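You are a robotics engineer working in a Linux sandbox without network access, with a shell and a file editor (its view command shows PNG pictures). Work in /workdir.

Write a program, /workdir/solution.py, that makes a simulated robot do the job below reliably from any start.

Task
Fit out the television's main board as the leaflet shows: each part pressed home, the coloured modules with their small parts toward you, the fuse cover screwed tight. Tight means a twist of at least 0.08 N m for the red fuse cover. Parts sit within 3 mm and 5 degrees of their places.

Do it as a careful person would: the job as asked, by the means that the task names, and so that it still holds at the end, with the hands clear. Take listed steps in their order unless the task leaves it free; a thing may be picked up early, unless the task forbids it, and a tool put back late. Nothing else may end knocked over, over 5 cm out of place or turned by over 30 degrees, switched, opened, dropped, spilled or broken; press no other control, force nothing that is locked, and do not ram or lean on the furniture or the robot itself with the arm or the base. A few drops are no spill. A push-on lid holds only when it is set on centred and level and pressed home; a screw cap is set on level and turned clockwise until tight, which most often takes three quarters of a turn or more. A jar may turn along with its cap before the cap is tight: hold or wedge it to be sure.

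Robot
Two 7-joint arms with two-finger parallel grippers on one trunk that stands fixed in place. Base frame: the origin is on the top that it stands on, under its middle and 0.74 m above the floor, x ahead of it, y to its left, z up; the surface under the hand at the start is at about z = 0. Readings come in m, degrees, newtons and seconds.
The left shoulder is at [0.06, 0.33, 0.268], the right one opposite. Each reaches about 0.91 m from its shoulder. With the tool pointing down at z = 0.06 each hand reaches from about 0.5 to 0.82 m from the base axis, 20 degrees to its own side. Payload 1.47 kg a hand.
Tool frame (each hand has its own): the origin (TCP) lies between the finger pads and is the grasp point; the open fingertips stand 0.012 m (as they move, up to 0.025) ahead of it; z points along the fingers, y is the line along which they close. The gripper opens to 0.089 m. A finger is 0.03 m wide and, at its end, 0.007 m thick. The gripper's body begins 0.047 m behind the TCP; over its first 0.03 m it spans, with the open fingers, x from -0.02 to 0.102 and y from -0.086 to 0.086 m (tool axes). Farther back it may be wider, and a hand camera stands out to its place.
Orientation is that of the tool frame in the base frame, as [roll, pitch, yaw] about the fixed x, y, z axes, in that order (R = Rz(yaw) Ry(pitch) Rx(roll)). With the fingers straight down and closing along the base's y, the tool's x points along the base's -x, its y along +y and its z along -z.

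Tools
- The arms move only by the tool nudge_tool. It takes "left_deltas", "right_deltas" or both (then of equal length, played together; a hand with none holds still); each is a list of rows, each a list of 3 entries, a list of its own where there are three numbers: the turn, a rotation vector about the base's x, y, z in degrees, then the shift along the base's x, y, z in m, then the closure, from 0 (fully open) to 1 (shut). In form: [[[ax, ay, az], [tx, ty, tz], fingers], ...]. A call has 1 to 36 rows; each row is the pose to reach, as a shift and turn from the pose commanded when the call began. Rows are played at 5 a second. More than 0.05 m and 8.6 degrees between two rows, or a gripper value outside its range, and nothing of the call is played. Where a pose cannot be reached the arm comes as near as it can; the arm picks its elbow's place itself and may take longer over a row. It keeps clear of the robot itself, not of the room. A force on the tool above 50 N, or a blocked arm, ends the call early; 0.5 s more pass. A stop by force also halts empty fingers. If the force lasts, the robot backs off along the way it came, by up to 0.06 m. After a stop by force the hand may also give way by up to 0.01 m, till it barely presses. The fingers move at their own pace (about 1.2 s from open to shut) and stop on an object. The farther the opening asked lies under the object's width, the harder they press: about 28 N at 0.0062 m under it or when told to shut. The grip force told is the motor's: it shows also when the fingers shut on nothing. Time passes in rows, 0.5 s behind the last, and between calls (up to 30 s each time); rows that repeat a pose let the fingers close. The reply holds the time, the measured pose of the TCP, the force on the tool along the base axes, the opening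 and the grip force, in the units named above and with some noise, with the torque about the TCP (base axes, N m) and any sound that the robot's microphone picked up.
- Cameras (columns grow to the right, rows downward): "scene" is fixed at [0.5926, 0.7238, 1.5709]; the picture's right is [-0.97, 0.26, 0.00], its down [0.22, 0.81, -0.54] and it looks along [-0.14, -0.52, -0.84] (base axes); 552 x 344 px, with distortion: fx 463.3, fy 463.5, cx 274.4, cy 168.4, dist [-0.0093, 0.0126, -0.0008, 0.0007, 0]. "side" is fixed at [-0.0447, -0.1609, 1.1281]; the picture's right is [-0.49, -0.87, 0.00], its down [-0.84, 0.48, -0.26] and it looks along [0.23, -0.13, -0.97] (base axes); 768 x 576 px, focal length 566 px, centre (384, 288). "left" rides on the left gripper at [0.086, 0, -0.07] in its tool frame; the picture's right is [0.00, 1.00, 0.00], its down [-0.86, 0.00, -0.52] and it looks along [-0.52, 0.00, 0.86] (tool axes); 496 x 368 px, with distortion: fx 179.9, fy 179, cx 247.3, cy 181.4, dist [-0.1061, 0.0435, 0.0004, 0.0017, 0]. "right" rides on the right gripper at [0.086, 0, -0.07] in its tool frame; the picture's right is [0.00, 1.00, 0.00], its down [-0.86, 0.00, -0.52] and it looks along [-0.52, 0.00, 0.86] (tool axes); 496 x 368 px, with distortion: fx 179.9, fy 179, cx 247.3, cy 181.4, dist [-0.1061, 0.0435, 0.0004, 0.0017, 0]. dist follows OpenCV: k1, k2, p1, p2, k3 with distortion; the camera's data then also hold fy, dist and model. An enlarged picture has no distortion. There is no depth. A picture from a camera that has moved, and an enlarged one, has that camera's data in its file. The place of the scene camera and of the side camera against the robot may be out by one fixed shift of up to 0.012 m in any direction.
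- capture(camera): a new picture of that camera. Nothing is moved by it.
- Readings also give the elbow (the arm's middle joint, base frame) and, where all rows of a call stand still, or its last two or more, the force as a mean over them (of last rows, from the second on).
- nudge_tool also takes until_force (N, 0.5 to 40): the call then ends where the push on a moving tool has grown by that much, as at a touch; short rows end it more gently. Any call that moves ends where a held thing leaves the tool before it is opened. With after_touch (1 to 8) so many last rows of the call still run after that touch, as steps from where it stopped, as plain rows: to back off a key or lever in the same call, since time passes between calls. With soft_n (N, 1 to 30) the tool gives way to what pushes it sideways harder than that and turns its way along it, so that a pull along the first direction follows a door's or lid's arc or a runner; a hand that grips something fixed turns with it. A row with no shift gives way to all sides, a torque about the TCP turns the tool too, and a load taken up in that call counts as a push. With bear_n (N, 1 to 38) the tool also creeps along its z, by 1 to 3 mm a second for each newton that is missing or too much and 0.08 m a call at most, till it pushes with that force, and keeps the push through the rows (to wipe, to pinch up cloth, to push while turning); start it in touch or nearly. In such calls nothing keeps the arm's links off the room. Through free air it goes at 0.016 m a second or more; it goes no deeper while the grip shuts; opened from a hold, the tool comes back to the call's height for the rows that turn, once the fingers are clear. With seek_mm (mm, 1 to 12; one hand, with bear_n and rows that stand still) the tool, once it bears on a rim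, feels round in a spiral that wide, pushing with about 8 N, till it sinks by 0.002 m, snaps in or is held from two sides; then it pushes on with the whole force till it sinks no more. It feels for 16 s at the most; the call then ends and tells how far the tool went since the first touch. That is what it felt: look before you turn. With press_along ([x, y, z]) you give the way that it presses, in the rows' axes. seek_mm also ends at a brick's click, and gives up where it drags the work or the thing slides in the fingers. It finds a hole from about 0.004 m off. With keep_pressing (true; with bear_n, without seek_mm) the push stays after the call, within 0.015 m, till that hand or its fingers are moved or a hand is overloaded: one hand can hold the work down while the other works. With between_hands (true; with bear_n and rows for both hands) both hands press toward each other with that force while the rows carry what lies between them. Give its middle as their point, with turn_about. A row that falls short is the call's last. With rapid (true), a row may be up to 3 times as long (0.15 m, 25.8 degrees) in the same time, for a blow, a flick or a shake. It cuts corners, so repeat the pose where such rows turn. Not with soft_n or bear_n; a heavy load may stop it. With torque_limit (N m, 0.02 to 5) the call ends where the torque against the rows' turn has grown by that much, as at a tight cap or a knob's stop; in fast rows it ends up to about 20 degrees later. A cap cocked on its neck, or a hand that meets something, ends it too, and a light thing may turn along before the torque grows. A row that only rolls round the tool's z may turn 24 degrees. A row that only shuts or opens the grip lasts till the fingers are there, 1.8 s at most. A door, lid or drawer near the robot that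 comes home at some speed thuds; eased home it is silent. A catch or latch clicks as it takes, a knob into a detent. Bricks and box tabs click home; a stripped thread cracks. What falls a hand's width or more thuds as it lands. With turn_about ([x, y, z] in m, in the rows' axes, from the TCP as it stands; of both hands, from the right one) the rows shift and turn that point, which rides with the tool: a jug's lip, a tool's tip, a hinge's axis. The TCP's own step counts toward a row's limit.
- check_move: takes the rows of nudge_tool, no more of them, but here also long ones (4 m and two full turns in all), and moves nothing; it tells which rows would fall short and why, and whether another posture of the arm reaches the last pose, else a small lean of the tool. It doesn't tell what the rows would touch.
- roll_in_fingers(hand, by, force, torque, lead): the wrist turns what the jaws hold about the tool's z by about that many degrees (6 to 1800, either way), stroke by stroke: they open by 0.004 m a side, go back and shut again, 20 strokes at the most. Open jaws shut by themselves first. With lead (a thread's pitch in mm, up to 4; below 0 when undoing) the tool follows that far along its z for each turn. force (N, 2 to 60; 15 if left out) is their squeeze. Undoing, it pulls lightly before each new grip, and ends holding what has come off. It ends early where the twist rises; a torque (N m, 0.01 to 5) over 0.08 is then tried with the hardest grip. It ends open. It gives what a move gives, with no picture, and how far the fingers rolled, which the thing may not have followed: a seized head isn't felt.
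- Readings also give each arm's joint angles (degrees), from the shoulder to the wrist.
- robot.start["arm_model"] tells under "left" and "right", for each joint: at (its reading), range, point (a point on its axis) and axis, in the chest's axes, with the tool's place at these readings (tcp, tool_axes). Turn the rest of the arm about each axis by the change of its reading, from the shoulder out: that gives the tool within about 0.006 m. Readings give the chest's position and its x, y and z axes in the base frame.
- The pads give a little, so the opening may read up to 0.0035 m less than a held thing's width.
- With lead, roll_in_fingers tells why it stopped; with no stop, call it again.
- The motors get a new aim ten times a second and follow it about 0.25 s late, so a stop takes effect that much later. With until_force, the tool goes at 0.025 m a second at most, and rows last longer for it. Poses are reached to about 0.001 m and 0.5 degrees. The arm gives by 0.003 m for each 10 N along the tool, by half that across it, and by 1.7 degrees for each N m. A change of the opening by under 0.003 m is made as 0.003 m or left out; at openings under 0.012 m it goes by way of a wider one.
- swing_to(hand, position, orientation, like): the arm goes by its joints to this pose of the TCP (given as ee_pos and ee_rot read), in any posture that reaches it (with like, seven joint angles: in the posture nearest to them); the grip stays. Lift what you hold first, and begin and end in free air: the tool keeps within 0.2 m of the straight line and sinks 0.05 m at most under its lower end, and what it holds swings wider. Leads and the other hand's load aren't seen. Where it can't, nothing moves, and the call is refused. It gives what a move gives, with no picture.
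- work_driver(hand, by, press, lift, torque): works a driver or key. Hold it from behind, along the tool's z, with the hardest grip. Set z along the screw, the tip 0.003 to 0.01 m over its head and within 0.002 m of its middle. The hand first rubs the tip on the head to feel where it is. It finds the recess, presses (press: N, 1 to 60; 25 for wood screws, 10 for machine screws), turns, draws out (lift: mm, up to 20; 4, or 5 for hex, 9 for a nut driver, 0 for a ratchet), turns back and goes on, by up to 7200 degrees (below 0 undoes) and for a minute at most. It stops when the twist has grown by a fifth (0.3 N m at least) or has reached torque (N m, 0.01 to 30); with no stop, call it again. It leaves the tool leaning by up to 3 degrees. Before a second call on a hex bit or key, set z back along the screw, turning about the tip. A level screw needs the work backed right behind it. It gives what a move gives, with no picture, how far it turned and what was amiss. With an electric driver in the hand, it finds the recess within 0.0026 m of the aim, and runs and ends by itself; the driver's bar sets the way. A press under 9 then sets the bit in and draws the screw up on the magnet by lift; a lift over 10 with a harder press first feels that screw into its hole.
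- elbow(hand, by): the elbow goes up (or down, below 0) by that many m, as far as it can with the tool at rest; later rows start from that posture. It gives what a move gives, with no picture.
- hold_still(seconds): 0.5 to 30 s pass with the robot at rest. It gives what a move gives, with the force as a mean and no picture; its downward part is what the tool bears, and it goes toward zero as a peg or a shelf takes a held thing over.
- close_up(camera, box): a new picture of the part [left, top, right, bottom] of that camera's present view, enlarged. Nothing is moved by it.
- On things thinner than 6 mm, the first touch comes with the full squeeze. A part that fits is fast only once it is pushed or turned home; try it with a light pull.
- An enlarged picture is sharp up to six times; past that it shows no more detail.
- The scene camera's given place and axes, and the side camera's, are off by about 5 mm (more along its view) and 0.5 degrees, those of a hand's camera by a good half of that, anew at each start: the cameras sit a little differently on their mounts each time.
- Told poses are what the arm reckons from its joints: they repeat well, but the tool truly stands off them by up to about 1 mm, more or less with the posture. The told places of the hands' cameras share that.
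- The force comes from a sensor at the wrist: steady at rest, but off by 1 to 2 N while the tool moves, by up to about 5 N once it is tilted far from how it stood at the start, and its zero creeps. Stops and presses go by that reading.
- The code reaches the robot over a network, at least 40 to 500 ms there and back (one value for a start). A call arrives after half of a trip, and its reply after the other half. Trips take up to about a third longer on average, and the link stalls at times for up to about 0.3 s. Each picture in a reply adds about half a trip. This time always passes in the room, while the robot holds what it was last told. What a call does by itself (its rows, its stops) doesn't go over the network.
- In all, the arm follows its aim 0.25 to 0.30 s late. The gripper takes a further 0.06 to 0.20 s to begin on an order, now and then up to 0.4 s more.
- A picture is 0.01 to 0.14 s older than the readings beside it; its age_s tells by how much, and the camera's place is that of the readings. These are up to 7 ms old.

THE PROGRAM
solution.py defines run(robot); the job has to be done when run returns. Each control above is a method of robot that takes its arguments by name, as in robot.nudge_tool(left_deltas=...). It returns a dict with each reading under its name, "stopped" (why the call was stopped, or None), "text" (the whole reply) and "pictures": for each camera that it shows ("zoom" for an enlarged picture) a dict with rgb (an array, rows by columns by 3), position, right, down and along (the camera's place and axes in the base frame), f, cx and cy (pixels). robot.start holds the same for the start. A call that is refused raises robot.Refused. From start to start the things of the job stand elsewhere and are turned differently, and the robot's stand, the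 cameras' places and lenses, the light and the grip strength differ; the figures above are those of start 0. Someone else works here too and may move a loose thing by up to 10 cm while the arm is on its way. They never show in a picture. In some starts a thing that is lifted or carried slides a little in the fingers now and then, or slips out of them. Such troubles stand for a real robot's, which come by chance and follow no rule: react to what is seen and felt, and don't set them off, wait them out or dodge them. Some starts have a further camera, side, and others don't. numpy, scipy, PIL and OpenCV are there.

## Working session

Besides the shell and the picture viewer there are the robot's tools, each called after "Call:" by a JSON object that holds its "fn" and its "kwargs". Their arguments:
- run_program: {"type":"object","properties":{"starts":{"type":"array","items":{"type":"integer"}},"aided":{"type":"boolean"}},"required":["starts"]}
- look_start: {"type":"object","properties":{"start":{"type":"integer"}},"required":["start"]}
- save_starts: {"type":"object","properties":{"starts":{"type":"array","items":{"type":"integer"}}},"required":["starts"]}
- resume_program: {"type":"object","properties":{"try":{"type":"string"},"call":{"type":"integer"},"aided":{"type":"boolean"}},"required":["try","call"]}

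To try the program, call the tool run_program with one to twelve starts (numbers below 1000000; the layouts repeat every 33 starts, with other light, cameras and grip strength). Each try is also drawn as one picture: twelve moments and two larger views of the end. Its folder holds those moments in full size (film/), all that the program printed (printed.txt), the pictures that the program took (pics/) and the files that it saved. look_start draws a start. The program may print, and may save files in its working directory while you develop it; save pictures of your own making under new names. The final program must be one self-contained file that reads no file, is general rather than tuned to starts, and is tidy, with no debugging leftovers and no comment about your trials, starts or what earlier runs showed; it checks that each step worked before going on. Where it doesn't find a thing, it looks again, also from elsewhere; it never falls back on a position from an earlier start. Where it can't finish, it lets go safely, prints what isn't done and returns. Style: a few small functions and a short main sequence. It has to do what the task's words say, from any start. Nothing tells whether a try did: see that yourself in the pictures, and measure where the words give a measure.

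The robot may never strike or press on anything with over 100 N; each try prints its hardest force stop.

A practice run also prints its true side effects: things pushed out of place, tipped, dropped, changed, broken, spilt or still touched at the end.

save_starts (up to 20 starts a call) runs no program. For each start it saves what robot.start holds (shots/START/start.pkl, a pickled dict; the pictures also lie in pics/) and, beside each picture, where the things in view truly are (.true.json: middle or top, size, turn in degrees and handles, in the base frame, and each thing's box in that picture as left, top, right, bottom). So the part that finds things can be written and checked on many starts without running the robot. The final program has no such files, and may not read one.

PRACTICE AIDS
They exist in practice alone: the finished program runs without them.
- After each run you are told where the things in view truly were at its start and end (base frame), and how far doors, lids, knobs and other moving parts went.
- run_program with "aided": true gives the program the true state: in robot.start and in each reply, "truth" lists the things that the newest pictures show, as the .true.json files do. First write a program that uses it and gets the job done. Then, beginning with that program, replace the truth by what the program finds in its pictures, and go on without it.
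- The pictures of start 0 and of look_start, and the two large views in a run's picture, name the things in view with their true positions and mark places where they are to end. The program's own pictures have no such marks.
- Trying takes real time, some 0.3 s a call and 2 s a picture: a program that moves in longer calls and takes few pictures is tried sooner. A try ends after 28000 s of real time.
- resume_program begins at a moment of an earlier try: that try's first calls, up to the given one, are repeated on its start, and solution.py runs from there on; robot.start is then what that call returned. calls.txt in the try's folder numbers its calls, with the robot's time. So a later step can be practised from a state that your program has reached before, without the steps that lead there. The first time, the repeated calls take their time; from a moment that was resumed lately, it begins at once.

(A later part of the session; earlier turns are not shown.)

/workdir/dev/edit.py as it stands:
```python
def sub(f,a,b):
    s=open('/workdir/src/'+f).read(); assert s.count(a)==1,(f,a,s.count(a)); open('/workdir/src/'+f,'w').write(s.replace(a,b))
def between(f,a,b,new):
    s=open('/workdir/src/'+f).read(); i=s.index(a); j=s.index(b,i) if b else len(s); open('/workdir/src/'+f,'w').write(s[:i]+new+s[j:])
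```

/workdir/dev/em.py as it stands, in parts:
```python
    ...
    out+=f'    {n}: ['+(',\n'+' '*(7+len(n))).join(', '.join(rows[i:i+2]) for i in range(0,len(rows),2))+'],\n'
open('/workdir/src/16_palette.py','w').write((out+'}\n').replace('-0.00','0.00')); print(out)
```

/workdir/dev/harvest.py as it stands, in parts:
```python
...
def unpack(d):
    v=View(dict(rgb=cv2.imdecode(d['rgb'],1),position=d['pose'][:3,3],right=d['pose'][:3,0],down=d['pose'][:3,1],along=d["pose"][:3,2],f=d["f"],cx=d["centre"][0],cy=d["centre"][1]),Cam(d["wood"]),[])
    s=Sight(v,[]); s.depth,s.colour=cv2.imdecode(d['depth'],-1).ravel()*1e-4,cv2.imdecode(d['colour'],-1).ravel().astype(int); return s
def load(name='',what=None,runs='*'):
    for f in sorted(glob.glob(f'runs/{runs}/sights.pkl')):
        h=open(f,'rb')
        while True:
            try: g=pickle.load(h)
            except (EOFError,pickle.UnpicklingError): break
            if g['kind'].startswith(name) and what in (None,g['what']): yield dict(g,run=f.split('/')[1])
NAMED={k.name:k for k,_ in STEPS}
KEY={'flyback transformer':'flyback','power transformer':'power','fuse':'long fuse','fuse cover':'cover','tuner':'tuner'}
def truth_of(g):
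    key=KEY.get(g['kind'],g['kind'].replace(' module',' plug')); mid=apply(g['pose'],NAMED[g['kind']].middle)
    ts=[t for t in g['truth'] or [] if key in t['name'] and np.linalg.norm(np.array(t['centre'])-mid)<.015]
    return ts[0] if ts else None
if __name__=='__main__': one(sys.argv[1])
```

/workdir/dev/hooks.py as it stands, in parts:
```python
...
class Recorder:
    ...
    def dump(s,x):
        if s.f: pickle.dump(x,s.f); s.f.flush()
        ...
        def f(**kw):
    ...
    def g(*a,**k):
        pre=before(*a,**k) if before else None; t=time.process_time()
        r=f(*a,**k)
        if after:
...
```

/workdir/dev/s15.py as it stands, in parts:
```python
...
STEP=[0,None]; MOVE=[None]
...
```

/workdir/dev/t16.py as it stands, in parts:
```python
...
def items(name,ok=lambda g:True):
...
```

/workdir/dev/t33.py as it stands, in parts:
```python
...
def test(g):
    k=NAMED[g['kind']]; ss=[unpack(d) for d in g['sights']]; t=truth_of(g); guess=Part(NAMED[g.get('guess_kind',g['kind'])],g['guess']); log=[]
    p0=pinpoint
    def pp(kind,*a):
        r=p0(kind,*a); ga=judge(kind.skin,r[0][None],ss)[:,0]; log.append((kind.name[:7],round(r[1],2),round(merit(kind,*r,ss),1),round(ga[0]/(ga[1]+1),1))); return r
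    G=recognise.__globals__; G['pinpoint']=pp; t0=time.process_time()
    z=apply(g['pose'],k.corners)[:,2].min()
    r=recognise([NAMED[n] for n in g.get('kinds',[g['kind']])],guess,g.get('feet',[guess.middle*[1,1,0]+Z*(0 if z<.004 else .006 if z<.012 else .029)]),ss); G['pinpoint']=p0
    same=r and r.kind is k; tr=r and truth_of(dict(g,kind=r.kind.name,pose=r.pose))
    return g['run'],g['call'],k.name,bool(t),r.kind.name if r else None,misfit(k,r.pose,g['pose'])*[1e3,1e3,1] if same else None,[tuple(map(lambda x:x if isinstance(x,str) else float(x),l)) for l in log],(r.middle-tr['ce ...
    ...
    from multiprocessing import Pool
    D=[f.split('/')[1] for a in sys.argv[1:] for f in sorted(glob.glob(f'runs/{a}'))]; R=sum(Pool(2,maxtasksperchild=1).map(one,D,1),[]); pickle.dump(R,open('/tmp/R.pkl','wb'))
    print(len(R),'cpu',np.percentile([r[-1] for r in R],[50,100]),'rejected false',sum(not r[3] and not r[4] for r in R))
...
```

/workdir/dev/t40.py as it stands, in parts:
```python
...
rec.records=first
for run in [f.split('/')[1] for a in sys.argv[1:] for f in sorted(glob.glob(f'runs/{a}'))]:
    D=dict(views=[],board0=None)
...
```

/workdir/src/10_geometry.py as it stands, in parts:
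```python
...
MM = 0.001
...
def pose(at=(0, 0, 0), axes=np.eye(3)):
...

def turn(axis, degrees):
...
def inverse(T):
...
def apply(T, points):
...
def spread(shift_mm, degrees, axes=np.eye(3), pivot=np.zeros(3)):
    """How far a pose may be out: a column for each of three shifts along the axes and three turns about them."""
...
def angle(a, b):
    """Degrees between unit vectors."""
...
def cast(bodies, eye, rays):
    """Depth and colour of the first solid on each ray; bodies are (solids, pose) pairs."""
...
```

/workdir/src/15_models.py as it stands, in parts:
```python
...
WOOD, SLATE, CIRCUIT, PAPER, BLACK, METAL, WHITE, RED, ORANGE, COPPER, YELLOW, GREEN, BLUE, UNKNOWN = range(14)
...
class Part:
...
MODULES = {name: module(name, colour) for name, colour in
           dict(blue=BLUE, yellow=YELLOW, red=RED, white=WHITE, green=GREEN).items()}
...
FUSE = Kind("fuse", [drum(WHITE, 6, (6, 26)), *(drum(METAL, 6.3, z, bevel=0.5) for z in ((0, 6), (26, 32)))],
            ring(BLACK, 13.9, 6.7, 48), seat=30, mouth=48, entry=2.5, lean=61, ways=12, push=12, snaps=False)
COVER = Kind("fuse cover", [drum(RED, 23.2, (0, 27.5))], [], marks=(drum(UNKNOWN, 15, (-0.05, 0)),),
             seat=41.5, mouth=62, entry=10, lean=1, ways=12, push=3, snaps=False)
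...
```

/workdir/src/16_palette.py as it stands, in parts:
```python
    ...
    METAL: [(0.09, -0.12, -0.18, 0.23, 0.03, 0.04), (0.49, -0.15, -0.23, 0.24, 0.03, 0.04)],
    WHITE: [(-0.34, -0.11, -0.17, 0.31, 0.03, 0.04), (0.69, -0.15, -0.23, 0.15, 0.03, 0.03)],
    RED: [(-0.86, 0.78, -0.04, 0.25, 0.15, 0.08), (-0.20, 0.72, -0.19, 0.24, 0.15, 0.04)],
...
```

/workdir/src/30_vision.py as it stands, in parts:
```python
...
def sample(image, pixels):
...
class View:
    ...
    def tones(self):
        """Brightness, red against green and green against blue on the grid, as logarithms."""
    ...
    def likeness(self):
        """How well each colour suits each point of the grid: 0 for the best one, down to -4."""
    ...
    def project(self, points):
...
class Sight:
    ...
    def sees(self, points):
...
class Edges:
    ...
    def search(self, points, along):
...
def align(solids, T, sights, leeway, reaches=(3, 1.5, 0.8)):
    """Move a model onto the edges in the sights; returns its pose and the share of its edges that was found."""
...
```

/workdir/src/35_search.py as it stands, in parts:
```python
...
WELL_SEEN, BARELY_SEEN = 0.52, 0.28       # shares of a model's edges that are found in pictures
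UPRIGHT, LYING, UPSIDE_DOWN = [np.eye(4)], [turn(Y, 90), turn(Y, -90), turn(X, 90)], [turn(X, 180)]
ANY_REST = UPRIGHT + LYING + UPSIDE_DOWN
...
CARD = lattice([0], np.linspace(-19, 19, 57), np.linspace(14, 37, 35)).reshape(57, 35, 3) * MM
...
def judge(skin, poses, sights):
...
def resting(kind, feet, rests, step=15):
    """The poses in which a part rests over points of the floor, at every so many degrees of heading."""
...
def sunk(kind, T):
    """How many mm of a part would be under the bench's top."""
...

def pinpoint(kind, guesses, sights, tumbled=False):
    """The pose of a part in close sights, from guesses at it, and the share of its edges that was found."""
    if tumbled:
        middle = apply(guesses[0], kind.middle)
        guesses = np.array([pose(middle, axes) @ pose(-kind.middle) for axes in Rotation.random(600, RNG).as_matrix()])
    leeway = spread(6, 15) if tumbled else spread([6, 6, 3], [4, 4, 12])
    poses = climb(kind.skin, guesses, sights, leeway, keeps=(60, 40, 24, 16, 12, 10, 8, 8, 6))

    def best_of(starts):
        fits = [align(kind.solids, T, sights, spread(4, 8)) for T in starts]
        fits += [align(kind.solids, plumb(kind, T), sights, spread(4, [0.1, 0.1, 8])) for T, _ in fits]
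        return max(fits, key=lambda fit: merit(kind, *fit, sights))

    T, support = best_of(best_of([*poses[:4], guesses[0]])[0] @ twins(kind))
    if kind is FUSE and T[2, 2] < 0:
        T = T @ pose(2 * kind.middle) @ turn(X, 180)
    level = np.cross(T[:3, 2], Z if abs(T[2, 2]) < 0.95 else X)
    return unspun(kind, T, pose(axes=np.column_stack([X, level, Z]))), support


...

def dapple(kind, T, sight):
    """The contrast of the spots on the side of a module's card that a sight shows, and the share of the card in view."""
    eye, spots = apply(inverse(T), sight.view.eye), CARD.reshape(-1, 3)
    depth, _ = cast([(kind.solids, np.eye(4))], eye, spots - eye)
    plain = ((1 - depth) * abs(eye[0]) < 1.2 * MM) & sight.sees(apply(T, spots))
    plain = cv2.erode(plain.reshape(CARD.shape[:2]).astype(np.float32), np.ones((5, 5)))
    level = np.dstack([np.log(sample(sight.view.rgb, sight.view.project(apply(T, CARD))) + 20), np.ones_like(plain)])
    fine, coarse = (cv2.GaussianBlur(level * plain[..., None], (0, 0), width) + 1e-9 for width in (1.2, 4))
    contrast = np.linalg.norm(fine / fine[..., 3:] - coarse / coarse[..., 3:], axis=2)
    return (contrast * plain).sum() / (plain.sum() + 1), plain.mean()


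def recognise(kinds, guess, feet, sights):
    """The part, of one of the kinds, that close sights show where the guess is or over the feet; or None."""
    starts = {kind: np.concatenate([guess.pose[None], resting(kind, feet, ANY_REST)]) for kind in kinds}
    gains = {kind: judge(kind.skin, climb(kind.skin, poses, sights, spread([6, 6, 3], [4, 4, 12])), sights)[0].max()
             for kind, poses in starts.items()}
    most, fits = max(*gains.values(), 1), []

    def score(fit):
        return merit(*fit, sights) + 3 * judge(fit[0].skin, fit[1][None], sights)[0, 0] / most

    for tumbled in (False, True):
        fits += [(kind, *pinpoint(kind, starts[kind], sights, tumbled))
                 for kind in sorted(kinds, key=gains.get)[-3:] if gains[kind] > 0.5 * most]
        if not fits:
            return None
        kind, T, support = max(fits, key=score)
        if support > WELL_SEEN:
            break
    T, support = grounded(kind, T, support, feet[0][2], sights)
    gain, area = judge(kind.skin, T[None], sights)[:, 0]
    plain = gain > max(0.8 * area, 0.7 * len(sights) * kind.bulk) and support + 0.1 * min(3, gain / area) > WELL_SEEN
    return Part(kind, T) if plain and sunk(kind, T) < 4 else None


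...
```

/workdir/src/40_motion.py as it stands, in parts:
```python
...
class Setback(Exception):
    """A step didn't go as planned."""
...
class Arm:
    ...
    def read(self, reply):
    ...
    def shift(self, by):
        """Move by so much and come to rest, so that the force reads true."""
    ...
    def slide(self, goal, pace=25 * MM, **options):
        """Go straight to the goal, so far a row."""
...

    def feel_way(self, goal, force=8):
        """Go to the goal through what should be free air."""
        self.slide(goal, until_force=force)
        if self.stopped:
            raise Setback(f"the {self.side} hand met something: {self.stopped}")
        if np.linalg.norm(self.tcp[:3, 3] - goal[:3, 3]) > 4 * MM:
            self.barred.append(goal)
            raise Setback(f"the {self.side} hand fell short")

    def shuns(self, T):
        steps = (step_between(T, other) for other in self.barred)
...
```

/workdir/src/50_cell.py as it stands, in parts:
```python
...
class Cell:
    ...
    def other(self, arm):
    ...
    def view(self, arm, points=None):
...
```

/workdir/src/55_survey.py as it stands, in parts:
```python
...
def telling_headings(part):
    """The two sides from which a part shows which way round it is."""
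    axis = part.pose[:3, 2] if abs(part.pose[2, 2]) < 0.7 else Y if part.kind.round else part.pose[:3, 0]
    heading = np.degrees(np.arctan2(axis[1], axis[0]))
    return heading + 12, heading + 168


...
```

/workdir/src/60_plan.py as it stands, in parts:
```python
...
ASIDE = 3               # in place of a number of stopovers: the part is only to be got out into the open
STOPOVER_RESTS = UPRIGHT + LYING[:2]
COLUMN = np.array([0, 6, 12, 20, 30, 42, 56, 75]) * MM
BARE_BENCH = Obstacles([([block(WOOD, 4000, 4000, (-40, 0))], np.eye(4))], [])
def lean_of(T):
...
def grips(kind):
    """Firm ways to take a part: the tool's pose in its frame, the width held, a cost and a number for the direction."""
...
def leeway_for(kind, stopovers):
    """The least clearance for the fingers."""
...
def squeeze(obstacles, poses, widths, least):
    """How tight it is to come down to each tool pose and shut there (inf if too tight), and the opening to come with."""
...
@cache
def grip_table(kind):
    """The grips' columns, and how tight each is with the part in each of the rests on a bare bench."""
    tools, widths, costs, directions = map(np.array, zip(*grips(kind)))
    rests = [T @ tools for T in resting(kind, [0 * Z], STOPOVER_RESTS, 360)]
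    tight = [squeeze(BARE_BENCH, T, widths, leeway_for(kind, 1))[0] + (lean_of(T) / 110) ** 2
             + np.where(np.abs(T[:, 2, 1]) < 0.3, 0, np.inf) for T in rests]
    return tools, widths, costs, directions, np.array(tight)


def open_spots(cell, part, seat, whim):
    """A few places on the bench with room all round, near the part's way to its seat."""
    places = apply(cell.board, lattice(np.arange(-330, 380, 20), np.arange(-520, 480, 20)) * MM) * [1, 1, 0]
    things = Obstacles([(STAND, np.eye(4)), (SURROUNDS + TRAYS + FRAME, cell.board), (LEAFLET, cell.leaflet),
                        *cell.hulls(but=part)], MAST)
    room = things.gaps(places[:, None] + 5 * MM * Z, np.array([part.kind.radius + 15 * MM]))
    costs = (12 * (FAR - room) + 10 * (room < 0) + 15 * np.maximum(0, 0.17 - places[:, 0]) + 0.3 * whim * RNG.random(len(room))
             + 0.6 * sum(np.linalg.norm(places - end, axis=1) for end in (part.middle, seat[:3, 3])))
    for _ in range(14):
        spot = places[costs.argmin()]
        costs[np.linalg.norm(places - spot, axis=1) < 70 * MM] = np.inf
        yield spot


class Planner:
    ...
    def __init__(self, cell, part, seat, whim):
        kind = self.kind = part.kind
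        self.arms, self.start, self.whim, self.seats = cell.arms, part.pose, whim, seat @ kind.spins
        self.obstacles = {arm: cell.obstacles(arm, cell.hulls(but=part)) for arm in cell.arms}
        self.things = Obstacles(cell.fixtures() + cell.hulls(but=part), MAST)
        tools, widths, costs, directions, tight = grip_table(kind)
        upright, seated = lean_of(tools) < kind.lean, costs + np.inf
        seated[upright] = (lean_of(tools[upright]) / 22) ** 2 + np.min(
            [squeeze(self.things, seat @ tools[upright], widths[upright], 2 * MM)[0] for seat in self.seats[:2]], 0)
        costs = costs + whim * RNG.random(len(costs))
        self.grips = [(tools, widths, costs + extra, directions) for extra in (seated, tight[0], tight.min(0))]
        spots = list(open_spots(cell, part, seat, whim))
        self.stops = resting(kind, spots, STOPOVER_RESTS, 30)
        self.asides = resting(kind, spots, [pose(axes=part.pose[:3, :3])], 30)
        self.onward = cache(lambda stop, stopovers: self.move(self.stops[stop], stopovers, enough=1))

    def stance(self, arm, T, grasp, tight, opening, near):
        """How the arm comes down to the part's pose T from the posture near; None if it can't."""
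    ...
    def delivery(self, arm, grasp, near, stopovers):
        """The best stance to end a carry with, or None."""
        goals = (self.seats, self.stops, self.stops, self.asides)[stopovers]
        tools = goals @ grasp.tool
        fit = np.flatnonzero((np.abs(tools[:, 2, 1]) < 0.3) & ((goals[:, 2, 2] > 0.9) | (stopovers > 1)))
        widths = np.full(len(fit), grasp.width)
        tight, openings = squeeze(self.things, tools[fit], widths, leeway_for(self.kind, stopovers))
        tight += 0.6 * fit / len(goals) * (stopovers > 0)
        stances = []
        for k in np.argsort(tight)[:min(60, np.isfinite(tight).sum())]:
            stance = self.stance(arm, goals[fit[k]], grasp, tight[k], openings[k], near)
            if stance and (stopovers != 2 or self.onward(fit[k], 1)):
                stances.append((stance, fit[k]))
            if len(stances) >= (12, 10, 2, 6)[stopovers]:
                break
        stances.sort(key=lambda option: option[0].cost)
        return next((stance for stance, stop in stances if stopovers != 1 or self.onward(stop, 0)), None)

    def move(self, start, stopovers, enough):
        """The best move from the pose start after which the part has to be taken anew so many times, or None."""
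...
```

View /workdir/dev/m.png

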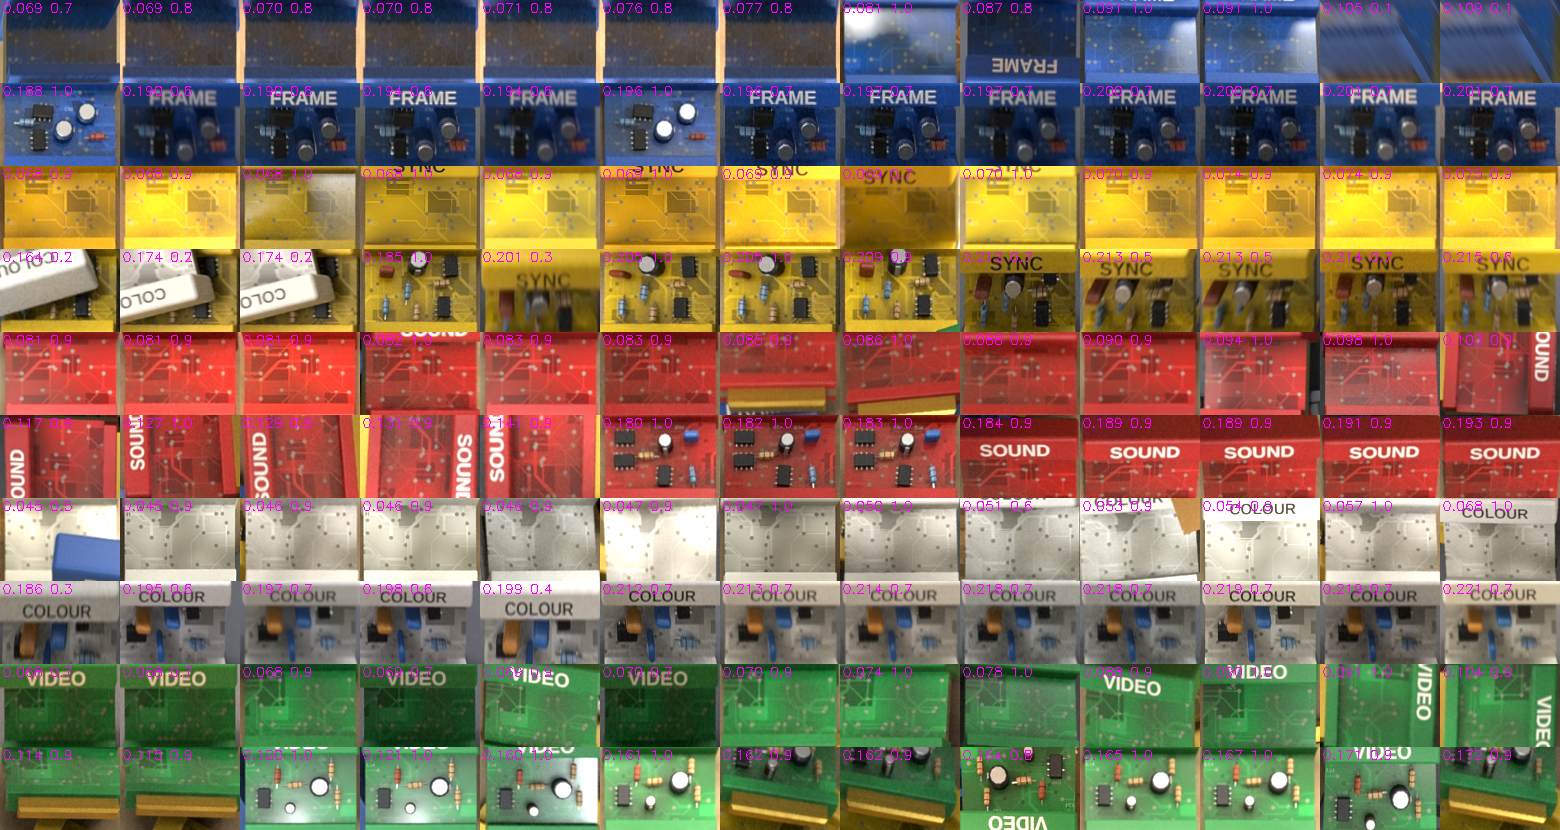

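```bash
cd /workdir/dev; export OMP_NUM_THREADS=1; cat > /tmp/e.py <<'EOF'
from edit import *
between('35_search.py','def dapple(','def recognise(','''def facing(kind, T, sight):
    """How plainly a sight shows a module's small parts on the side where the pose has them; below 0 if on the other."""
    eye, spots = apply(inverse(T), sight.view.eye), CARD.reshape(-1, 3)
    depth, _ = cast([(kind.solids, np.eye(4))], eye, spots - eye)
    shown = ((1 - depth) * abs(eye[0]) < 1.2 * MM) & sight.sees(apply(T, spots))
    shown = cv2.erode(shown.reshape(CARD.shape[:2]).astype(np.float32), np.ones((5, 5)))
    level = np.dstack([np.log(sample(sight.view.rgb, sight.view.project(apply(T, CARD))) + 20), np.ones_like(shown)])
    fine, coarse = (cv2.GaussianBlur(level * shown[..., None], (0, 0), width) + 1e-9 for width in (1.2, 4))
    contrast = np.linalg.norm(fine / fine[..., 3:] - coarse / coarse[..., 3:], axis=2)
    return -np.sign(eye[0]) * ((contrast - DAPPLED) * shown).mean()


''')
sub('35_search.py','''UPRIGHT, LYING, UPSIDE''','''DAPPLED = 0.115                           # more contrast than a module's bare side has
UPRIGHT, LYING, UPSIDE''')
sub('35_search.py','''    return Part(kind, T) if plain and sunk(kind, T) < 4 else None
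''','''    if kind in MODULES.values() and sum(facing(kind, T, sight) for sight in sights) < 0:
        T = T @ turn(Z, 180)
    return Part(kind, T) if plain and sunk(kind, T) < 4 else None
''')
sub('55_survey.py','''    axis = part.pose[:3, 2] if abs(part.pose[2, 2]) < 0.7 else Y if part.kind.round else part.pose[:3, 0]
''','''    across, _, along = part.pose[:3, :3].T
    axis = along if abs(along[2]) < 0.7 else Y if part.kind.round else across
    if part.kind in MODULES.values() and abs(across[2]) < 0.7:
        axis = across
''')
EOF
PYTHONPATH=. python3 /tmp/e.py; cat > t51.py <<'EOF'
# recognise against truth: t51.py kindword every globs...
from harvest import *
WORD,EVERY=sys.argv[1],int(sys.argv[2])
def nearest(g):
    mid=apply(g['guess'],NAMED[g['guess_kind']].middle); key=lambda n:KEY.get(n,n.replace(' module',' plug'))
    ts=[(np.linalg.norm(t['centre']-mid),n,t) for n in g['kinds'] for t in g['truth'] or [] if key(n) in t['name']]
    ts=[t for t in ts if t[0]<.022]; return min(ts,key=lambda t:t[0])[1:] if ts else (None,None)
def test(g):
    ss=[unpack(d) for d in g['sights']]; n,t=nearest(g); log=[]; p0=pinpoint; G=recognise.__globals__
    def pp(kind,*a):
        r=p0(kind,*a); ga=judge(kind.skin,r[0][None],ss)[:,0]; log.append('%s %.2f g%.1f e%s'%(kind.name[:3],r[1],ga[0]/(ga[1]+1),'%.0f'%(1e3*np.linalg.norm(apply(r[0],kind.middle)-t['centre'])) if t else '')); return r
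    G['pinpoint']=pp; r=recognise([NAMED[n] for n in g['kinds']],Part(NAMED[g['guess_kind']],g['guess']),g['feet'],ss); G['pinpoint']=p0
    d=dict(run=g['run'][4:],call=g['call'],true=n,got=r and r.kind.name,log=log,tilt=t and t['tilt'],z=t and t['centre'][2])
    if r and t:
        a=angle(r.pose[:3,2],Z); d.update(e=(r.middle-t['centre'])*1e3,dt=min(abs(a-t['tilt']),abs(180-a-t['tilt']) if r.kind is FUSE else 999))
        if 'module' in r.kind.name: d['f']=[round(float(facing(r.kind,r.pose,s)),3) for s in ss]
    return d
def one(run): return [test(g) for i,g in enumerate(g for g in load('','free',run) if WORD in (nearest(g)[0] or g['guess_kind'])) if i%EVERY==0]
if __name__=='__main__':
    from multiprocessing import Pool
    D=[f.split('/')[1] for a in sys.argv[3:] for f in sorted(glob.glob(f'runs/{a}'))]; R=sum(Pool(2,maxtasksperchild=1).map(one,D,1),[]); pickle.dump(R,open('/tmp/R.pkl','wb'))
    E=np.array([np.r_[r['e'],r['dt']] for r in R if 'e' in r]); print(len(R),'true',sum(bool(r['true']) for r in R),'found',len(E),'abs err 50/90',np.percentile(np.abs(E),[50,90],axis=0))
    for r in R:
        if r['true']!=r['got'] or 'e' in r and (np.abs(r['e']).max()>3 or r['dt']>7 or sum(r.get('f',[1]))<.02): print(*[v for k,v in r.items()])
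EOF
cd ..; time timeout 570 python3 dev/t51.py module 3 '025*'
```

```text
195 true 126 found 119 abs err 50/90 [[0.59 0.42 0.41 0.27]
 [1.25 0.84 1.09 0.85]]
start365 396 None blue module ['blu 0.61 g3.5 e'] None None
start365 497 None blue module ['blu 0.65 g3.7 e'] None None
start365 740 None yellow module ['yel 0.73 g1.7 e'] None None
start365 1022 None yellow module ['yel 0.64 g3.8 e'] None None
start365 1195 None red module ['red 0.63 g3.6 e'] None None
start365 1296 None red module ['red 0.67 g3.4 e'] None None
start365 1390 None red module ['red 0.77 g3.7 e'] None None
start365 1468 None red module ['red 0.63 g3.6 e'] None None
start365 1728 None white module ['whi 0.31 g1.4 e', 'whi 0.42 g2.2 e'] None None
start365 1815 white module None ['whi 0.36 g0.0 e1', 'whi 0.37 g0.4 e6'] 10 0.059
start365 1883 white module None ['whi 0.33 g0.5 e4', 'whi 0.25 g0.7 e7'] 10 0.059
start366 276 blue module blue module ['blu 0.37 g1.6 e5', 'blu 0.46 g1.5 e1'] 180 0.025 [ 1.28  0.38 -0.78] 0.5007891744993458 [0.001, -0.0]
start366 1298 None white module ['whi 0.66 g2.7 e'] None None
start370 373 None blue module ['blu 0.75 g3.6 e'] None None
start370 570 None blue module ['blu 0.60 g3.6 e'] None None
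start370 1008 None red module ['red 0.38 g3.1 e', 'red 0.27 g2.8 e'] None None
start370 1672 white module None ['whi 0.57 g0.8 e1'] 88 0.023
start374 424 None blue module ['blu 0.80 g3.5 e'] None None
start374 518 None blue module ['blu 0.74 g3.3 e'] None None
start374 744 yellow module yellow module ['yel 0.34 g1.2 e3', 'yel 0.36 g1.3 e4'] 99 0.016 [-2.56 -0.85 -4.48] 8.981280137905713 [0.002]
start374 789 yellow module yellow module ['yel 0.66 g1.3 e2'] 99 0.016 [-2.25 -0.37 -1.31] 4.737052488896836 [0.003]
start374 828 yellow module yellow module ['yel 0.50 g1.6 e7', 'yel 0.50 g1.5 e4'] 99 0.016 [-2.11 -0.51 -0.45] 2.1289856797948374 [0.003]
start374 924 yellow module None ['yel 0.32 g1.9 e2', 'yel 0.32 g1.9 e2'] 86 0.005
start374 992 yellow module yellow module ['yel 0.56 g3.4 e1'] 86 0.005 [-0.96 -0.04 -0.2 ] 1.0150263599200002 [0.001, 0.014]
start374 1023 None yellow module ['yel 0.68 g1.5 e'] None None
start374 1061 None yellow module ['yel 0.61 g1.7 e'] None None
start374 1178 None red module ['red 0.45 g3.2 e', 'red 0.56 g3.5 e'] None None
start374 1871 None white module ['whi 0.64 g1.8 e'] None None
start374 2360 None green module ['gre 0.61 g3.7 e'] None None
start377 366 None blue module ['blu 0.71 g3.6 e'] None None
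start377 613 None blue module ['blu 0.63 g3.6 e'] None None
start377 1198 None red module ['red 0.62 g1.7 e'] None None
start377 1353 None red module ['red 0.57 g3.6 e'] None None
start377 1565 None white module ['whi 0.67 g1.3 e'] None None
start377 1721 None white module ['whi 0.70 g1.3 e'] None None
start377 1757 None white module ['whi 0.63 g1.1 e'] None None
start381 674 None red module ['red 0.70 g3.6 e'] None None
start381 1208 white module None ['whi 0.10 g2.2 e20', 'whi 0.14 g2.1 e10'] 69 0.01
start381 1359 None green module ['gre 0.24 g2.5 e', 'gre 0.49 g3.1 e'] None None
start381 1709 None green module ['gre 0.54 g3.6 e'] None None
start386 349 None blue module ['blu 0.77 g3.4 e'] None None
start386 729 None yellow module ['yel 0.66 g3.8 e'] None None
start386 1232 None red module ['red 0.70 g3.6 e'] None None
start386 1476 white module None [] 17 0.059
start386 1633 white module None [] 17 0.059
start391 800 None yellow module ['yel 0.67 g2.7 e'] None None
start391 1302 None red module ['red 0.82 g3.7 e'] None None
start391 1489 None red module ['red 0.75 g3.1 e'] None None
start391 1655 None white module ['whi 0.61 g1.9 e'] None None
start391 1757 None white module ['whi 0.69 g1.8 e'] None None
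start391 1874 None white module ['whi 0.33 g1.4 e', 'whi 0.54 g1.6 e'] None None
start391 2100 None green module ['gre 0.67 g3.8 e'] None None
start391 2200 None green module ['gre 0.63 g3.8 e'] None None
real	2m5.807s
user	3m45.655s
sys	0m4.036s
```

```bash
cd /workdir; export OMP_NUM_THREADS=1; cat dev/fit_palette.py | head -40; cat > dev/t52.py <<'EOF'
# tones of white modules and fuses, by where they are
from harvest import *
S={}
for name in ('white','fuse'):
  for g in load(name,'free','02[345]*'):
    k=NAMED[g['kind']]; t=truth_of(g)
    if not t or k is COVER: continue
    ss=[unpack(d) for d in g['sights']]
    T0=g['pose'] if g['found'] else pinpoint(k,np.concatenate([g['guess'][None],resting(k,g['feet'],ANY_REST)]),ss)[0]
    T,sup=align(k.solids,T0,ss,spread(2,3))
    if sup<.4 or np.abs(apply(T,k.middle)-t['centre']).max()>.0025: continue
    if k is not FUSE and sum(facing(k,T,s) for s in ss)<0: T=T@turn(Z,180)
    place='board' if g['feet'][0][2]>.02 else 'tray' if g['feet'][0][2]>.003 else 'wood'
    for s in ss:
        d,c=cast([(k.solids,T)],s.view.eye,s.rays); c[d>s.depth+.003]=-1
        for col in (WHITE,METAL,YELLOW):
            m=cv2.erode((c==col).reshape(s.view.rows,-1).astype(np.uint8),np.ones((3,3))).ravel()>0
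            if m.sum()>5:
                i=np.random.choice(np.flatnonzero(m),40); S.setdefault((name,place,'up' if abs(T[2,2])>.7 else 'ly',col),[]).append(np.c_[s.view.tones[i]-s.view.wood,s.view.likeness[col,i],s.view.likeness[[WOOD,CIRCUIT,SLATE][['wood','board','tray'].index(place)],i]])
pickle.dump(S,open('/tmp/S.pkl','wb'))
for k,v in sorted(S.items()):
    a=np.vstack(v); print(k,len(v),'mean',a.mean(0),'sd',a.std(0)[:3],'p10/90 b',np.percentile(a[:,0],[10,90]))
EOF
timeout 570 python3 dev/t52.py
```

```text
from label1 import *
KIND={k.name:k for k,_ in STEPS}
poses=pickle.load(open('dev/poses13.pkl','rb')); found=pickle.load(open('dev/found13.pkl','rb'))
rng=np.random.default_rng(0); data={c:[] for c in range(13)}
for s in C:
    B,V,T=load13(s); L,F=found[s]
    parts=[(KIND[n].solids,P) for n,P in poses[s]]+[(COVER.solids,P) for n,P in F if n=='fuse cover']
    for v in V:
        if v.tag=='wide': continue
        S=Sight(v,[(STAND,np.eye(4)),(TABLE+SURROUNDS+TRAYS+NESTS+BOARD,v.B),(LEAFLET,L@LEAFLET_LEAN)]+parts)
        col=S.colour.reshape(184,248); P=(S.rays*S.depth[:,None]).reshape(184,248,3)
        n=unit(np.cross(np.gradient(P,axis=0),np.gradient(P,axis=1))); t=(v.tones-v.wood).reshape(184,248,3)
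        for c in range(13):
            m=cv2.erode((col==c).astype(np.uint8),np.ones((7,7) if c in(WOOD,PAPER,CIRCUIT) else (3,3) if c==SLATE else (2,2),np.uint8))>0
            if c not in (WOOD,PAPER,CIRCUIT,SLATE): m=cv2.erode((col==c).astype(np.uint8),cv2.getStructuringElement(cv2.MORPH_CROSS,(3,3)))>0
            if c==METAL: m&=abs(n[...,2])>.7
            x=t[m]; k=int(min(len(x),400,len(x)*.5)); data[c].append(x[rng.permutation(len(x))[:k]])
data={c:np.vstack(x) for c,x in data.items()}; pickle.dump(data,open('dev/tones.pkl','wb'))
im=[]
for c,x in data.items():
    t=np.zeros((300,600,3),np.uint8)
    for (i,j,ox,sx,sy,cx,cy) in ((1,2,0,110,90,130,170),(0,2,300,90,90,190,170)):
        H=np.histogram2d(cy-x[:,j]*sy,cx+x[:,i]*sx,bins=(300,300),range=((0,300),(0,300)))[0]; t[:,ox:ox+300]=cv2.applyColorMap((np.log1p(H)/np.log1p(H.max())*255).astype(np.uint8),cv2.COLORMAP_INFERNO)
        cv2.line(t,(ox+cx,0),(ox+cx,300),(90,90,90)); cv2.line(t,(ox,cy),(ox+300,cy),(90,90,90))
    cv2.putText(t,'WOOD SLATE CIRCUIT PAPER BLACK METAL WHITE RED ORANGE COPPER YELLOW GREEN BLUE'.split()[c]+' %d'%len(x),(5,20),0,.6,(255,255,255),1); im.append(t)
cv2.imwrite('dev/m2.png',cv2.resize(cv2.imread('dev/m.png'),None,fx=.8,fy=.8,interpolation=cv2.INTER_AREA)); mont(im,4,scale=.7)
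('fuse', 'board', 'up', 5) 4 mean [-0.33 -0.11 -0.2  -2.17 -3.07] sd [0.27 0.15 0.25] p10/90 b [-0.78 -0.02]
('fuse', 'board', 'up', 6) 4 mean [-0.22 -0.07 -0.15 -1.09 -2.99] sd [0.12 0.03 0.07] p10/90 b [-0.36 -0.06]
('fuse', 'tray', 'ly', 5) 4 mean [-0.04 -0.12 -0.2  -1.15 -2.62] sd [0.45 0.03 0.05] p10/90 b [-0.67  0.4 ]
('fuse', 'tray', 'ly', 6) 4 mean [ 0.41 -0.12 -0.17 -1.2  -3.78] sd [0.14 0.01 0.01] p10/90 b [0.2  0.56]
('fuse', 'tray', 'up', 5) 86 mean [-0.2  -0.12 -0.21 -1.43 -2.06] sd [0.42 0.02 0.04] p10/90 b [-0.77  0.23]
('fuse', 'tray', 'up', 6) 86 mean [-0.33 -0.1  -0.15 -0.61 -3.22] sd [0.32 0.03 0.05] p10/90 b [-0.7   0.07]
('fuse', 'wood', 'ly', 5) 12 mean [-0.04 -0.05 -0.11 -1.61 -2.63] sd [0.26 0.08 0.13] p10/90 b [-0.38  0.25]
('fuse', 'wood', 'ly', 6) 12 mean [ 0.28 -0.11 -0.17 -1.24 -3.86] sd [0.19 0.02 0.02] p10/90 b [0.05 0.57]
('fuse', 'wood', 'up', 5) 14 mean [-0.02 -0.04 -0.07 -2.02 -2.1 ] sd [0.35 0.07 0.12] p10/90 b [-0.46  0.38]
('fuse', 'wood', 'up', 6) 14 mean [-0.17 -0.04 -0.07 -2.14 -1.8 ] sd [0.19 0.03 0.05] p10/90 b [-0.44  0.05]
('white', 'board', 'ly', 6) 14 mean [ 0.24 -0.12 -0.19 -1.18 -2.35] sd [0.28 0.02 0.03] p10/90 b [-0.11  0.54]
('white', 'board', 'ly', 10) 14 mean [-0.17  0.05  0.48 -0.42 -3.76] sd [0.38 0.08 0.16] p10/90 b [-0.56  0.4 ]
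('white', 'board', 'up', 6) 2 mean [ 0.17 -0.1  -0.16 -1.04 -2.54] sd [0.41 0.04 0.06] p10/90 b [-0.36  0.63]
('white', 'board', 'up', 10) 2 mean [-0.66  0.06  0.34 -0.26 -2.54] sd [0.16 0.03 0.12] p10/90 b [-0.89 -0.48]
('white', 'tray', 'ly', 6) 2 mean [ 0.35 -0.13 -0.18 -1.03 -3.73] sd [0.23 0.01 0.02] p10/90 b [0.04 0.63]
('white', 'tray', 'ly', 10) 2 mean [-0.06  0.05  0.43 -0.47 -3.91] sd [0.17 0.04 0.2 ] p10/90 b [-0.25  0.21]
('white', 'tray', 'up', 6) 74 mean [ 0.1  -0.12 -0.18 -0.47 -3.5 ] sd [0.45 0.03 0.04] p10/90 b [-0.56  0.62]
('white', 'tray', 'up', 10) 4 mean [-1.19 -0.13 -0.24 -3.9  -1.27] sd [0.52 0.04 0.05] p10/90 b [-2.17 -0.77]
('white', 'wood', 'ly', 6) 39 mean [ 0.16 -0.11 -0.17 -1.21 -3.7 ] sd [0.31 0.05 0.05] p10/90 b [-0.27  0.51]
('white', 'wood', 'ly', 10) 39 mean [-0.15  0.07  0.5  -0.22 -3.83] sd [0.37 0.07 0.18] p10/90 b [-0.63  0.35]
```

```bash
cd /workdir; cat > dev/t53.py <<'EOF'
import re,sys,glob,collections
C=collections.defaultdict(collections.Counter)
for f in sorted(glob.glob('runs/%s/log.txt'%sys.argv[1])):
    L=open(f).read().split('\n'); kind=None
    for i,l in enumerate(L):
        if '==== STEP' in l: kind='module' if 'module' in l else l.split(None,5)[5]
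        m=re.search(r'first_move.* stopovers (\d) .*lean (\d+)/(\d+) w ([\d.]+) .*tool \[(.*?)\]',l)
        if m:
            out='ok'
            for n in L[i+1:i+9]:
                if 'SETBACK' in n: out=re.sub(r'(blue|yellow|red|white|green|left|right) ','',n.split('SETBACK ')[1])[:44]; break
                if 'DROP' in n or 'touch_down' in n: break
            C[kind,m[4],'lean%d'%(round(int(m[2])/15)*15),' '.join('%.0f'%abs(float(x)) for x in m[5].split())][out]+=1
for k,v in sorted(C.items()): print(*k,dict(v))
EOF
python3 dev/t53.py '025*'
```

```text
fuse 48.0 lean15 14 4 23 {'ok': 1}
fuse 6.3 lean0 0 0 48 {'ok': 9}
fuse 6.3 lean0 23 0 13 {'the hand met something: stopped in row 2 (ha': 1}
fuse 6.3 lean0 23 0 15 {'ok': 1}
fuse 6.3 lean0 3 5 48 {'ok': 1}
fuse 6.3 lean15 26 0 23 {'the hand met something: stopped in row 2 (ha': 1}
fuse 6.3 lean15 26 0 9 {'the hand met something: stopped in row 6 (ha': 1}
fuse 6.3 lean30 27 0 31 {'ok': 1}
fuse 6.3 lean60 24 0 40 {'ok': 1}
fuse 8.0 lean0 27 0 16 {"the fingers didn't close well on the fuse": 1}
module 12.0 lean0 0 0 55 {'ok': 37, 'the module slipped out of the fingers': 2}
module 12.0 lean0 0 0 62 {'ok': 1}
module 12.0 lean0 0 0 65 {'ok': 1}
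module 12.0 lean15 0 0 62 {'ok': 1}
module 12.0 lean15 0 0 65 {'ok': 1}
module 14.0 lean0 0 0 7 {'ok': 13}
module 14.0 lean15 0 4 8 {'ok': 3}
module 16.0 lean0 0 0 7 {'ok': 1}
module 20.0 lean0 0 0 7 {'ok': 5}
module 22.0 lean0 0 0 7 {'ok': 1}
module 34.0 lean0 3 5 8 {'ok': 1}
module 46.0 lean0 18 0 32 {'the hand met something: stopped in row 6 (ha': 1}
module 46.0 lean0 18 0 34 {'ok': 1}
module 46.0 lean0 20 0 38 {'ok': 2}
module 46.0 lean0 20 0 44 {'ok': 6}
module 46.0 lean0 20 0 50 {'ok': 1}
module 46.0 lean15 16 0 42 {'ok': 1}
module 46.0 lean15 19 0 42 {'ok': 1}
module 46.0 lean15 21 0 49 {'ok': 6, 'the hand met something: stopped in row 6 (ha': 1, "the module isn't where it was": 1}
module 46.0 lean15 22 0 31 {'ok': 2}
module 46.0 lean15 22 0 38 {'the hand met something: stopped in row 6 (ha': 1, 'ok': 4}
module 46.0 lean15 22 0 40 {'ok': 8, 'the hand met something: stopped in row 5 (ha': 1, 'the hand met something: stopped in row 6 (ha': 1}
module 46.0 lean15 22 0 43 {'ok': 44, 'the hand is caught: stopped in row 3 (hand):': 2, 'the hand met something: stopped in row 2 (ha': 1, 'the hand met something: stopped in row 4 (ha': 1, 'the hand met something: stopped in row 6 (ha': 1, "the module isn't where it was": 1, 'the hand is caught: stopped in row 2 (hand):': 1, "the fingers didn't close well on the module": 1}
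module 46.0 lean15 22 0 44 {"the module isn't where it was": 1, 'ok': 3}
module 46.0 lean15 22 0 47 {'the hand met something: stopped in row 6 (ha': 1}
module 46.0 lean15 4 0 58 {'ok': 1}
module 46.0 lean30 17 0 53 {'ok': 1}
module 46.0 lean30 22 0 49 {'ok': 1}
module 46.0 lean30 23 0 40 {'ok': 3}
module 46.0 lean30 23 0 42 {'ok': 4, "the module isn't where it was": 3}
module 46.0 lean30 23 0 43 {'ok': 1}
module 46.0 lean30 23 0 44 {'ok': 7}
module 46.0 lean30 23 0 45 {'ok': 6, "the module isn't where it was": 1}
module 46.0 lean30 23 0 47 {'ok': 4, 'the hand met something: stopped in row 6 (ha': 1, "the module isn't where it was": 2}
module 46.0 lean45 16 0 60 {'ok': 1}
module 46.0 lean45 22 0 45 {"the module isn't where it was": 3, 'ok': 1}
module 46.0 lean45 22 0 47 {'ok': 1}
module 46.0 lean45 22 0 49 {'ok': 2}
module 46.0 lean45 22 0 51 {'ok': 5, 'the module slipped out of the fingers': 1}
module 46.0 lean45 22 0 53 {'ok': 1}
module 46.0 lean45 22 0 54 {'ok': 5}
module 46.0 lean60 20 0 26 {'ok': 1}
module 46.0 lean60 20 0 27 {'ok': 1, 'the hand fell short': 1}
module 46.0 lean60 20 0 58 {"the arm can't get there: no clear way": 1}
module 46.0 lean60 22 0 53 {'ok': 1}
module 48.0 lean0 20 0 25 {'the hand met something: stopped in row 6 (ha': 1}
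module 48.0 lean15 24 0 18 {'the hand met something: stopped in row 6 (ha': 1}
module 49.0 lean0 22 0 24 {'ok': 2}
module 49.0 lean15 22 0 24 {'ok': 39, 'the hand met something: stopped in row 4 (ha': 2, "the fingers didn't close well on the module": 1, 'the hand met something: stopped in row 5 (ha': 1, 'the hand met something: stopped in row 6 (ha': 1, 'swing_to was refused: it found no way there;': 1, "the module isn't where it was": 2}
module 49.0 lean30 22 6 24 {'the hand met something: stopped in row 6 (ha': 1}
module 49.0 lean30 25 8 24 {'the hand met something: stopped in row 5 (ha': 1, 'the hand fell short': 1, "the module isn't where it was": 1, "the fingers didn't close well on the module": 1, 'ok': 3, 'the hand met something: stopped in row 4 (ha': 1}
module 49.0 lean45 25 16 24 {'ok': 3, 'the hand met something: stopped in row 4 (ha': 1}
module 50.0 lean0 25 0 24 {'the hand fell short': 1}
module 50.0 lean15 24 0 18 {'ok': 1}
module 52.0 lean0 19 1 18 {'the hand met something: stopped in row 5 (ha': 1}
module 52.0 lean30 21 2 12 {'ok': 1}
module 56.0 lean15 23 2 30 {"the module isn't where it was": 1}
module 66.0 lean0 21 4 20 {"the module isn't where it was": 1}
module 66.0 lean15 19 9 17 {"the fingers didn't close well on the module": 1}
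module 66.0 lean15 21 4 21 {"the module isn't where it was": 1}
module 66.0 lean15 21 4 29 {"the module isn't where it was": 1}
module 66.0 lean15 23 4 17 {'ok': 1}
```

```bash
cd /workdir/dev; export OMP_NUM_THREADS=1; cat > /tmp/e.py <<'EOF'
from edit import *
sub('16_palette.py','''    WHITE: [(-0.34, -0.11, -0.17, 0.31, 0.03, 0.04), (0.69, -0.15, -0.23, 0.15, 0.03, 0.03)],''','''    WHITE: [(-0.34, -0.11, -0.17, 0.31, 0.03, 0.04), (-0.15, -0.05, -0.09, 0.20, 0.03, 0.04),
            (0.20, -0.11, -0.17, 0.22, 0.03, 0.04), (0.64, -0.14, -0.22, 0.17, 0.03, 0.03)],''')
sub('60_plan.py','''STOPOVER_RESTS = UPRIGHT + LYING[:2]
''','')
between('60_plan.py','@cache\ndef grip_table','def open_spots','''def stopover_rests(kind):
    """How a part may be left on the bench; a thin one would topple if it were stood up."""
    return LYING[:2] + UPRIGHT * (not kind.thin)


@cache
def grip_table(kind):
    """The grips' columns, and how tight each is on a bare bench: at the last stopover and at an earlier one."""
    tools, widths, costs, directions = map(np.array, zip(*grips(kind)))
    rests = [T @ tools for T in resting(kind, [0 * Z], stopover_rests(kind), 360)]
    tight = np.array([squeeze(BARE_BENCH, T, widths, leeway_for(kind, 1))[0] + (lean_of(T) / 110) ** 2
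                      + np.where(np.abs(T[:, 2, 1]) < 0.3, 0, np.inf) for T in rests])
    return tools, widths, costs, directions, (tight.min(0) if kind.thin else tight[2], tight.min(0))


''')
sub('60_plan.py','for extra in (seated, tight[0], tight.min(0))]','for extra in (seated, *tight)]')
sub('60_plan.py','resting(kind, spots, STOPOVER_RESTS, 30)','resting(kind, spots, stopover_rests(kind), 30)')
sub('60_plan.py','''((goals[:, 2, 2] > 0.9) | (stopovers > 1)))''','''((goals[:, 2, 2] > 0.9) | (stopovers > 1) | self.kind.thin))''')
sub('40_motion.py','''    def feel_way(self, goal, force=8):
        """Go to the goal through what should be free air."""
        self.slide(goal, until_force=force)
        if self.stopped:
            raise Setback(f"the {self.side} hand met something: {self.stopped}")
        if np.linalg.norm(self.tcp[:3, 3] - goal[:3, 3]) > 4 * MM:
''','''    def feel_way(self, goal, force=8):
        """Go to the goal through what should be free air, but for a touch at the very end."""
        self.slide(goal, until_force=force)
        short = np.linalg.norm(self.tcp[:3, 3] - goal[:3, 3])
        if self.stopped:
            if short > 2.5 * MM:
                raise Setback(f"the {self.side} hand met something: {self.stopped}")
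            self.shift(0.7 * MM * Z)
        elif short > 4 * MM:
''')
EOF
PYTHONPATH=. python3 /tmp/e.py; cat ways.py
```

```text
"""Planner and way finder on the layouts, with the parts where they start or dropped at random: ways.py [d] starts"""
from cover import *
def way(cell,arm,a,b,hand):
    air=cell.airspace(arm)
    for attempt in range(6):
        w=find_way(arm.side,a,b,hand,air,RNG,attempt>1)
        if w: return attempt
    FAILS.append((arm.side,a,b,hand,air)); return None
def test(s):
    global FAILS; FAILS=[]; cell=world(s,0); line=''; t0=time.time(); rng=np.random.default_rng(s)
    for kind,at in STEPS:
        seat=cell.board@pose(np.r_[at,kind.seat]*MM); part=next((p for p in cell.parts if p.kind is kind and not p.home),None)
        if part is None: part=Part(kind,seat,True); cell.parts.append(part); continue
        if 't' in sys.argv and not kind.thin: part.pose,part.home=seat,True; continue
        if 'd' in sys.argv:
            things=Obstacles(cell.fixtures()+cell.hulls(but=part),MAST)
            for _ in range(200):
                f=rng.random(); p=(part.middle*f+seat[:3,3]*(1-f)+rng.normal(size=3)*.05)*[1,1,0]
                foot=floor_under([(TABLE+TRAYS+FRAME,cell.board)],p[None])[0]
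                Ts=resting(kind,foot,LYING[:2] if rng.random()<.8 or kind in (FUSE,*MODULES.values()) else UPRIGHT+UPSIDE_DOWN+LYING[2:],5); T=Ts[rng.integers(len(Ts))]
                if things.gaps(apply(pose(1*MM*Z)@T,kind.skin.points)[None],np.zeros(len(kind.skin.points)))[0]>0: part.pose=T@(pose(Z*.038)@turn(Y,5*np.sign(T[2,0]))@pose(-Z*.038) if kind is not FUSE and kind.thin else np.eye(4)); break
        where=(part.middle*1e3).round().astype(int).tolist(); rel=(apply(inverse(cell.board),part.middle)*1e3).round().astype(int).tolist(); trail=''
        for a in cell.arms: a.barred.clear()
        for rounds in range(8):
            m=Planner(cell,part,seat,0.3*(rounds//4)).first_move()
            if m is None: trail+='N'; break
            arm=m.arm
            if way(cell,arm,PARKED,m.take.joints,OPEN_HAND) is None: trail+='t'; arm.barred.append(tool_pose(arm.side,m.take.joints)); continue
            hand=hand_balls(m.grasp.width,apply(inverse(m.grasp.tool),kind.skin.points[::5]))
            if way(cell,arm,m.take.joints,m.put.joints,hand) is None: trail+='p'; arm.barred.append(tool_pose(arm.side,m.put.joints)); continue
            trail+=str(m.stopovers)+('(%s%d/%d)'%(arm.side[0],lean_of(part.pose@m.grasp.tool),lean_of(m.put.pose@m.grasp.tool)) if V else ''); part.pose=m.put.pose
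            if not m.stopovers or trail.count('3')>2 and not V: break
        if trail not in('0','10','210'): line+='\n     %s %s %s %s'%(kind.name,where,rel,trail)
        part.pose,part.home=seat,True
    print(s,'%.0fs'%(time.time()-t0),line,flush=True); return FAILS
if __name__=='__main__':
    from multiprocessing import Pool
    S=[int(a) for a in sys.argv[1:] if a.isdigit()] or range(33)
    pickle.dump(sum(Pool(2).map(test,S,1),[]),open('/tmp/fails%s.pkl'%('d'*('d' in sys.argv)),'wb'))
```

```bash
cd /workdir; export OMP_NUM_THREADS=1; time timeout 560 python3 dev/ways.py d t v 0 1 2 3 4 5 6 7 9 12
```

```text
1 17s 
     blue module [470, -102, 5] [110, 38, 5] 3(r0/0)1(r4/0)0(r45/45)
     yellow module [259, 42, 37] [-101, 182, 37] 0(l39/45)
     red module [380, 98, 11] [20, 238, 11] 0(r54/29)
     white module [398, 36, 37] [38, 176, 37] 1(r5/0)0(l45/45)
     green module [461, 72, 5] [101, 212, 5] 3(l0/0)1(l4/0)0(l59/29)
     fuse [285, -603, 3] [-75, -463, 3] 0(r59/29)
real	9m20.014s
user	0m1.541s
sys	0m0.126s
```

```bash
cd /workdir/dev; export OMP_NUM_THREADS=1; pkill -f ways.py; cat > /tmp/e.py <<'EOF'
from edit import *
sub('60_plan.py','''        self.onward = cache(lambda stop, stopovers: self.move(self.stops[stop], stopovers, enough=1))

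''','''        self.onwards = {}

    def onward(self, stop, stopovers):
        """The next move from a stop, or None; only so many stops are thought through."""
        if (stop, stopovers) not in self.onwards and len(self.onwards) < 120:
            self.onwards[stop, stopovers] = self.move(self.stops[stop], stopovers, enough=1)
        return self.onwards.get((stop, stopovers))

''')
EOF
PYTHONPATH=. python3 /tmp/e.py; cd ..; time timeout 500 python3 dev/ways.py d t v 0 2 3 4 5 6 7 9 12
```

```text
real	8m20.016s
user	0m1.646s
sys	0m0.141s
```

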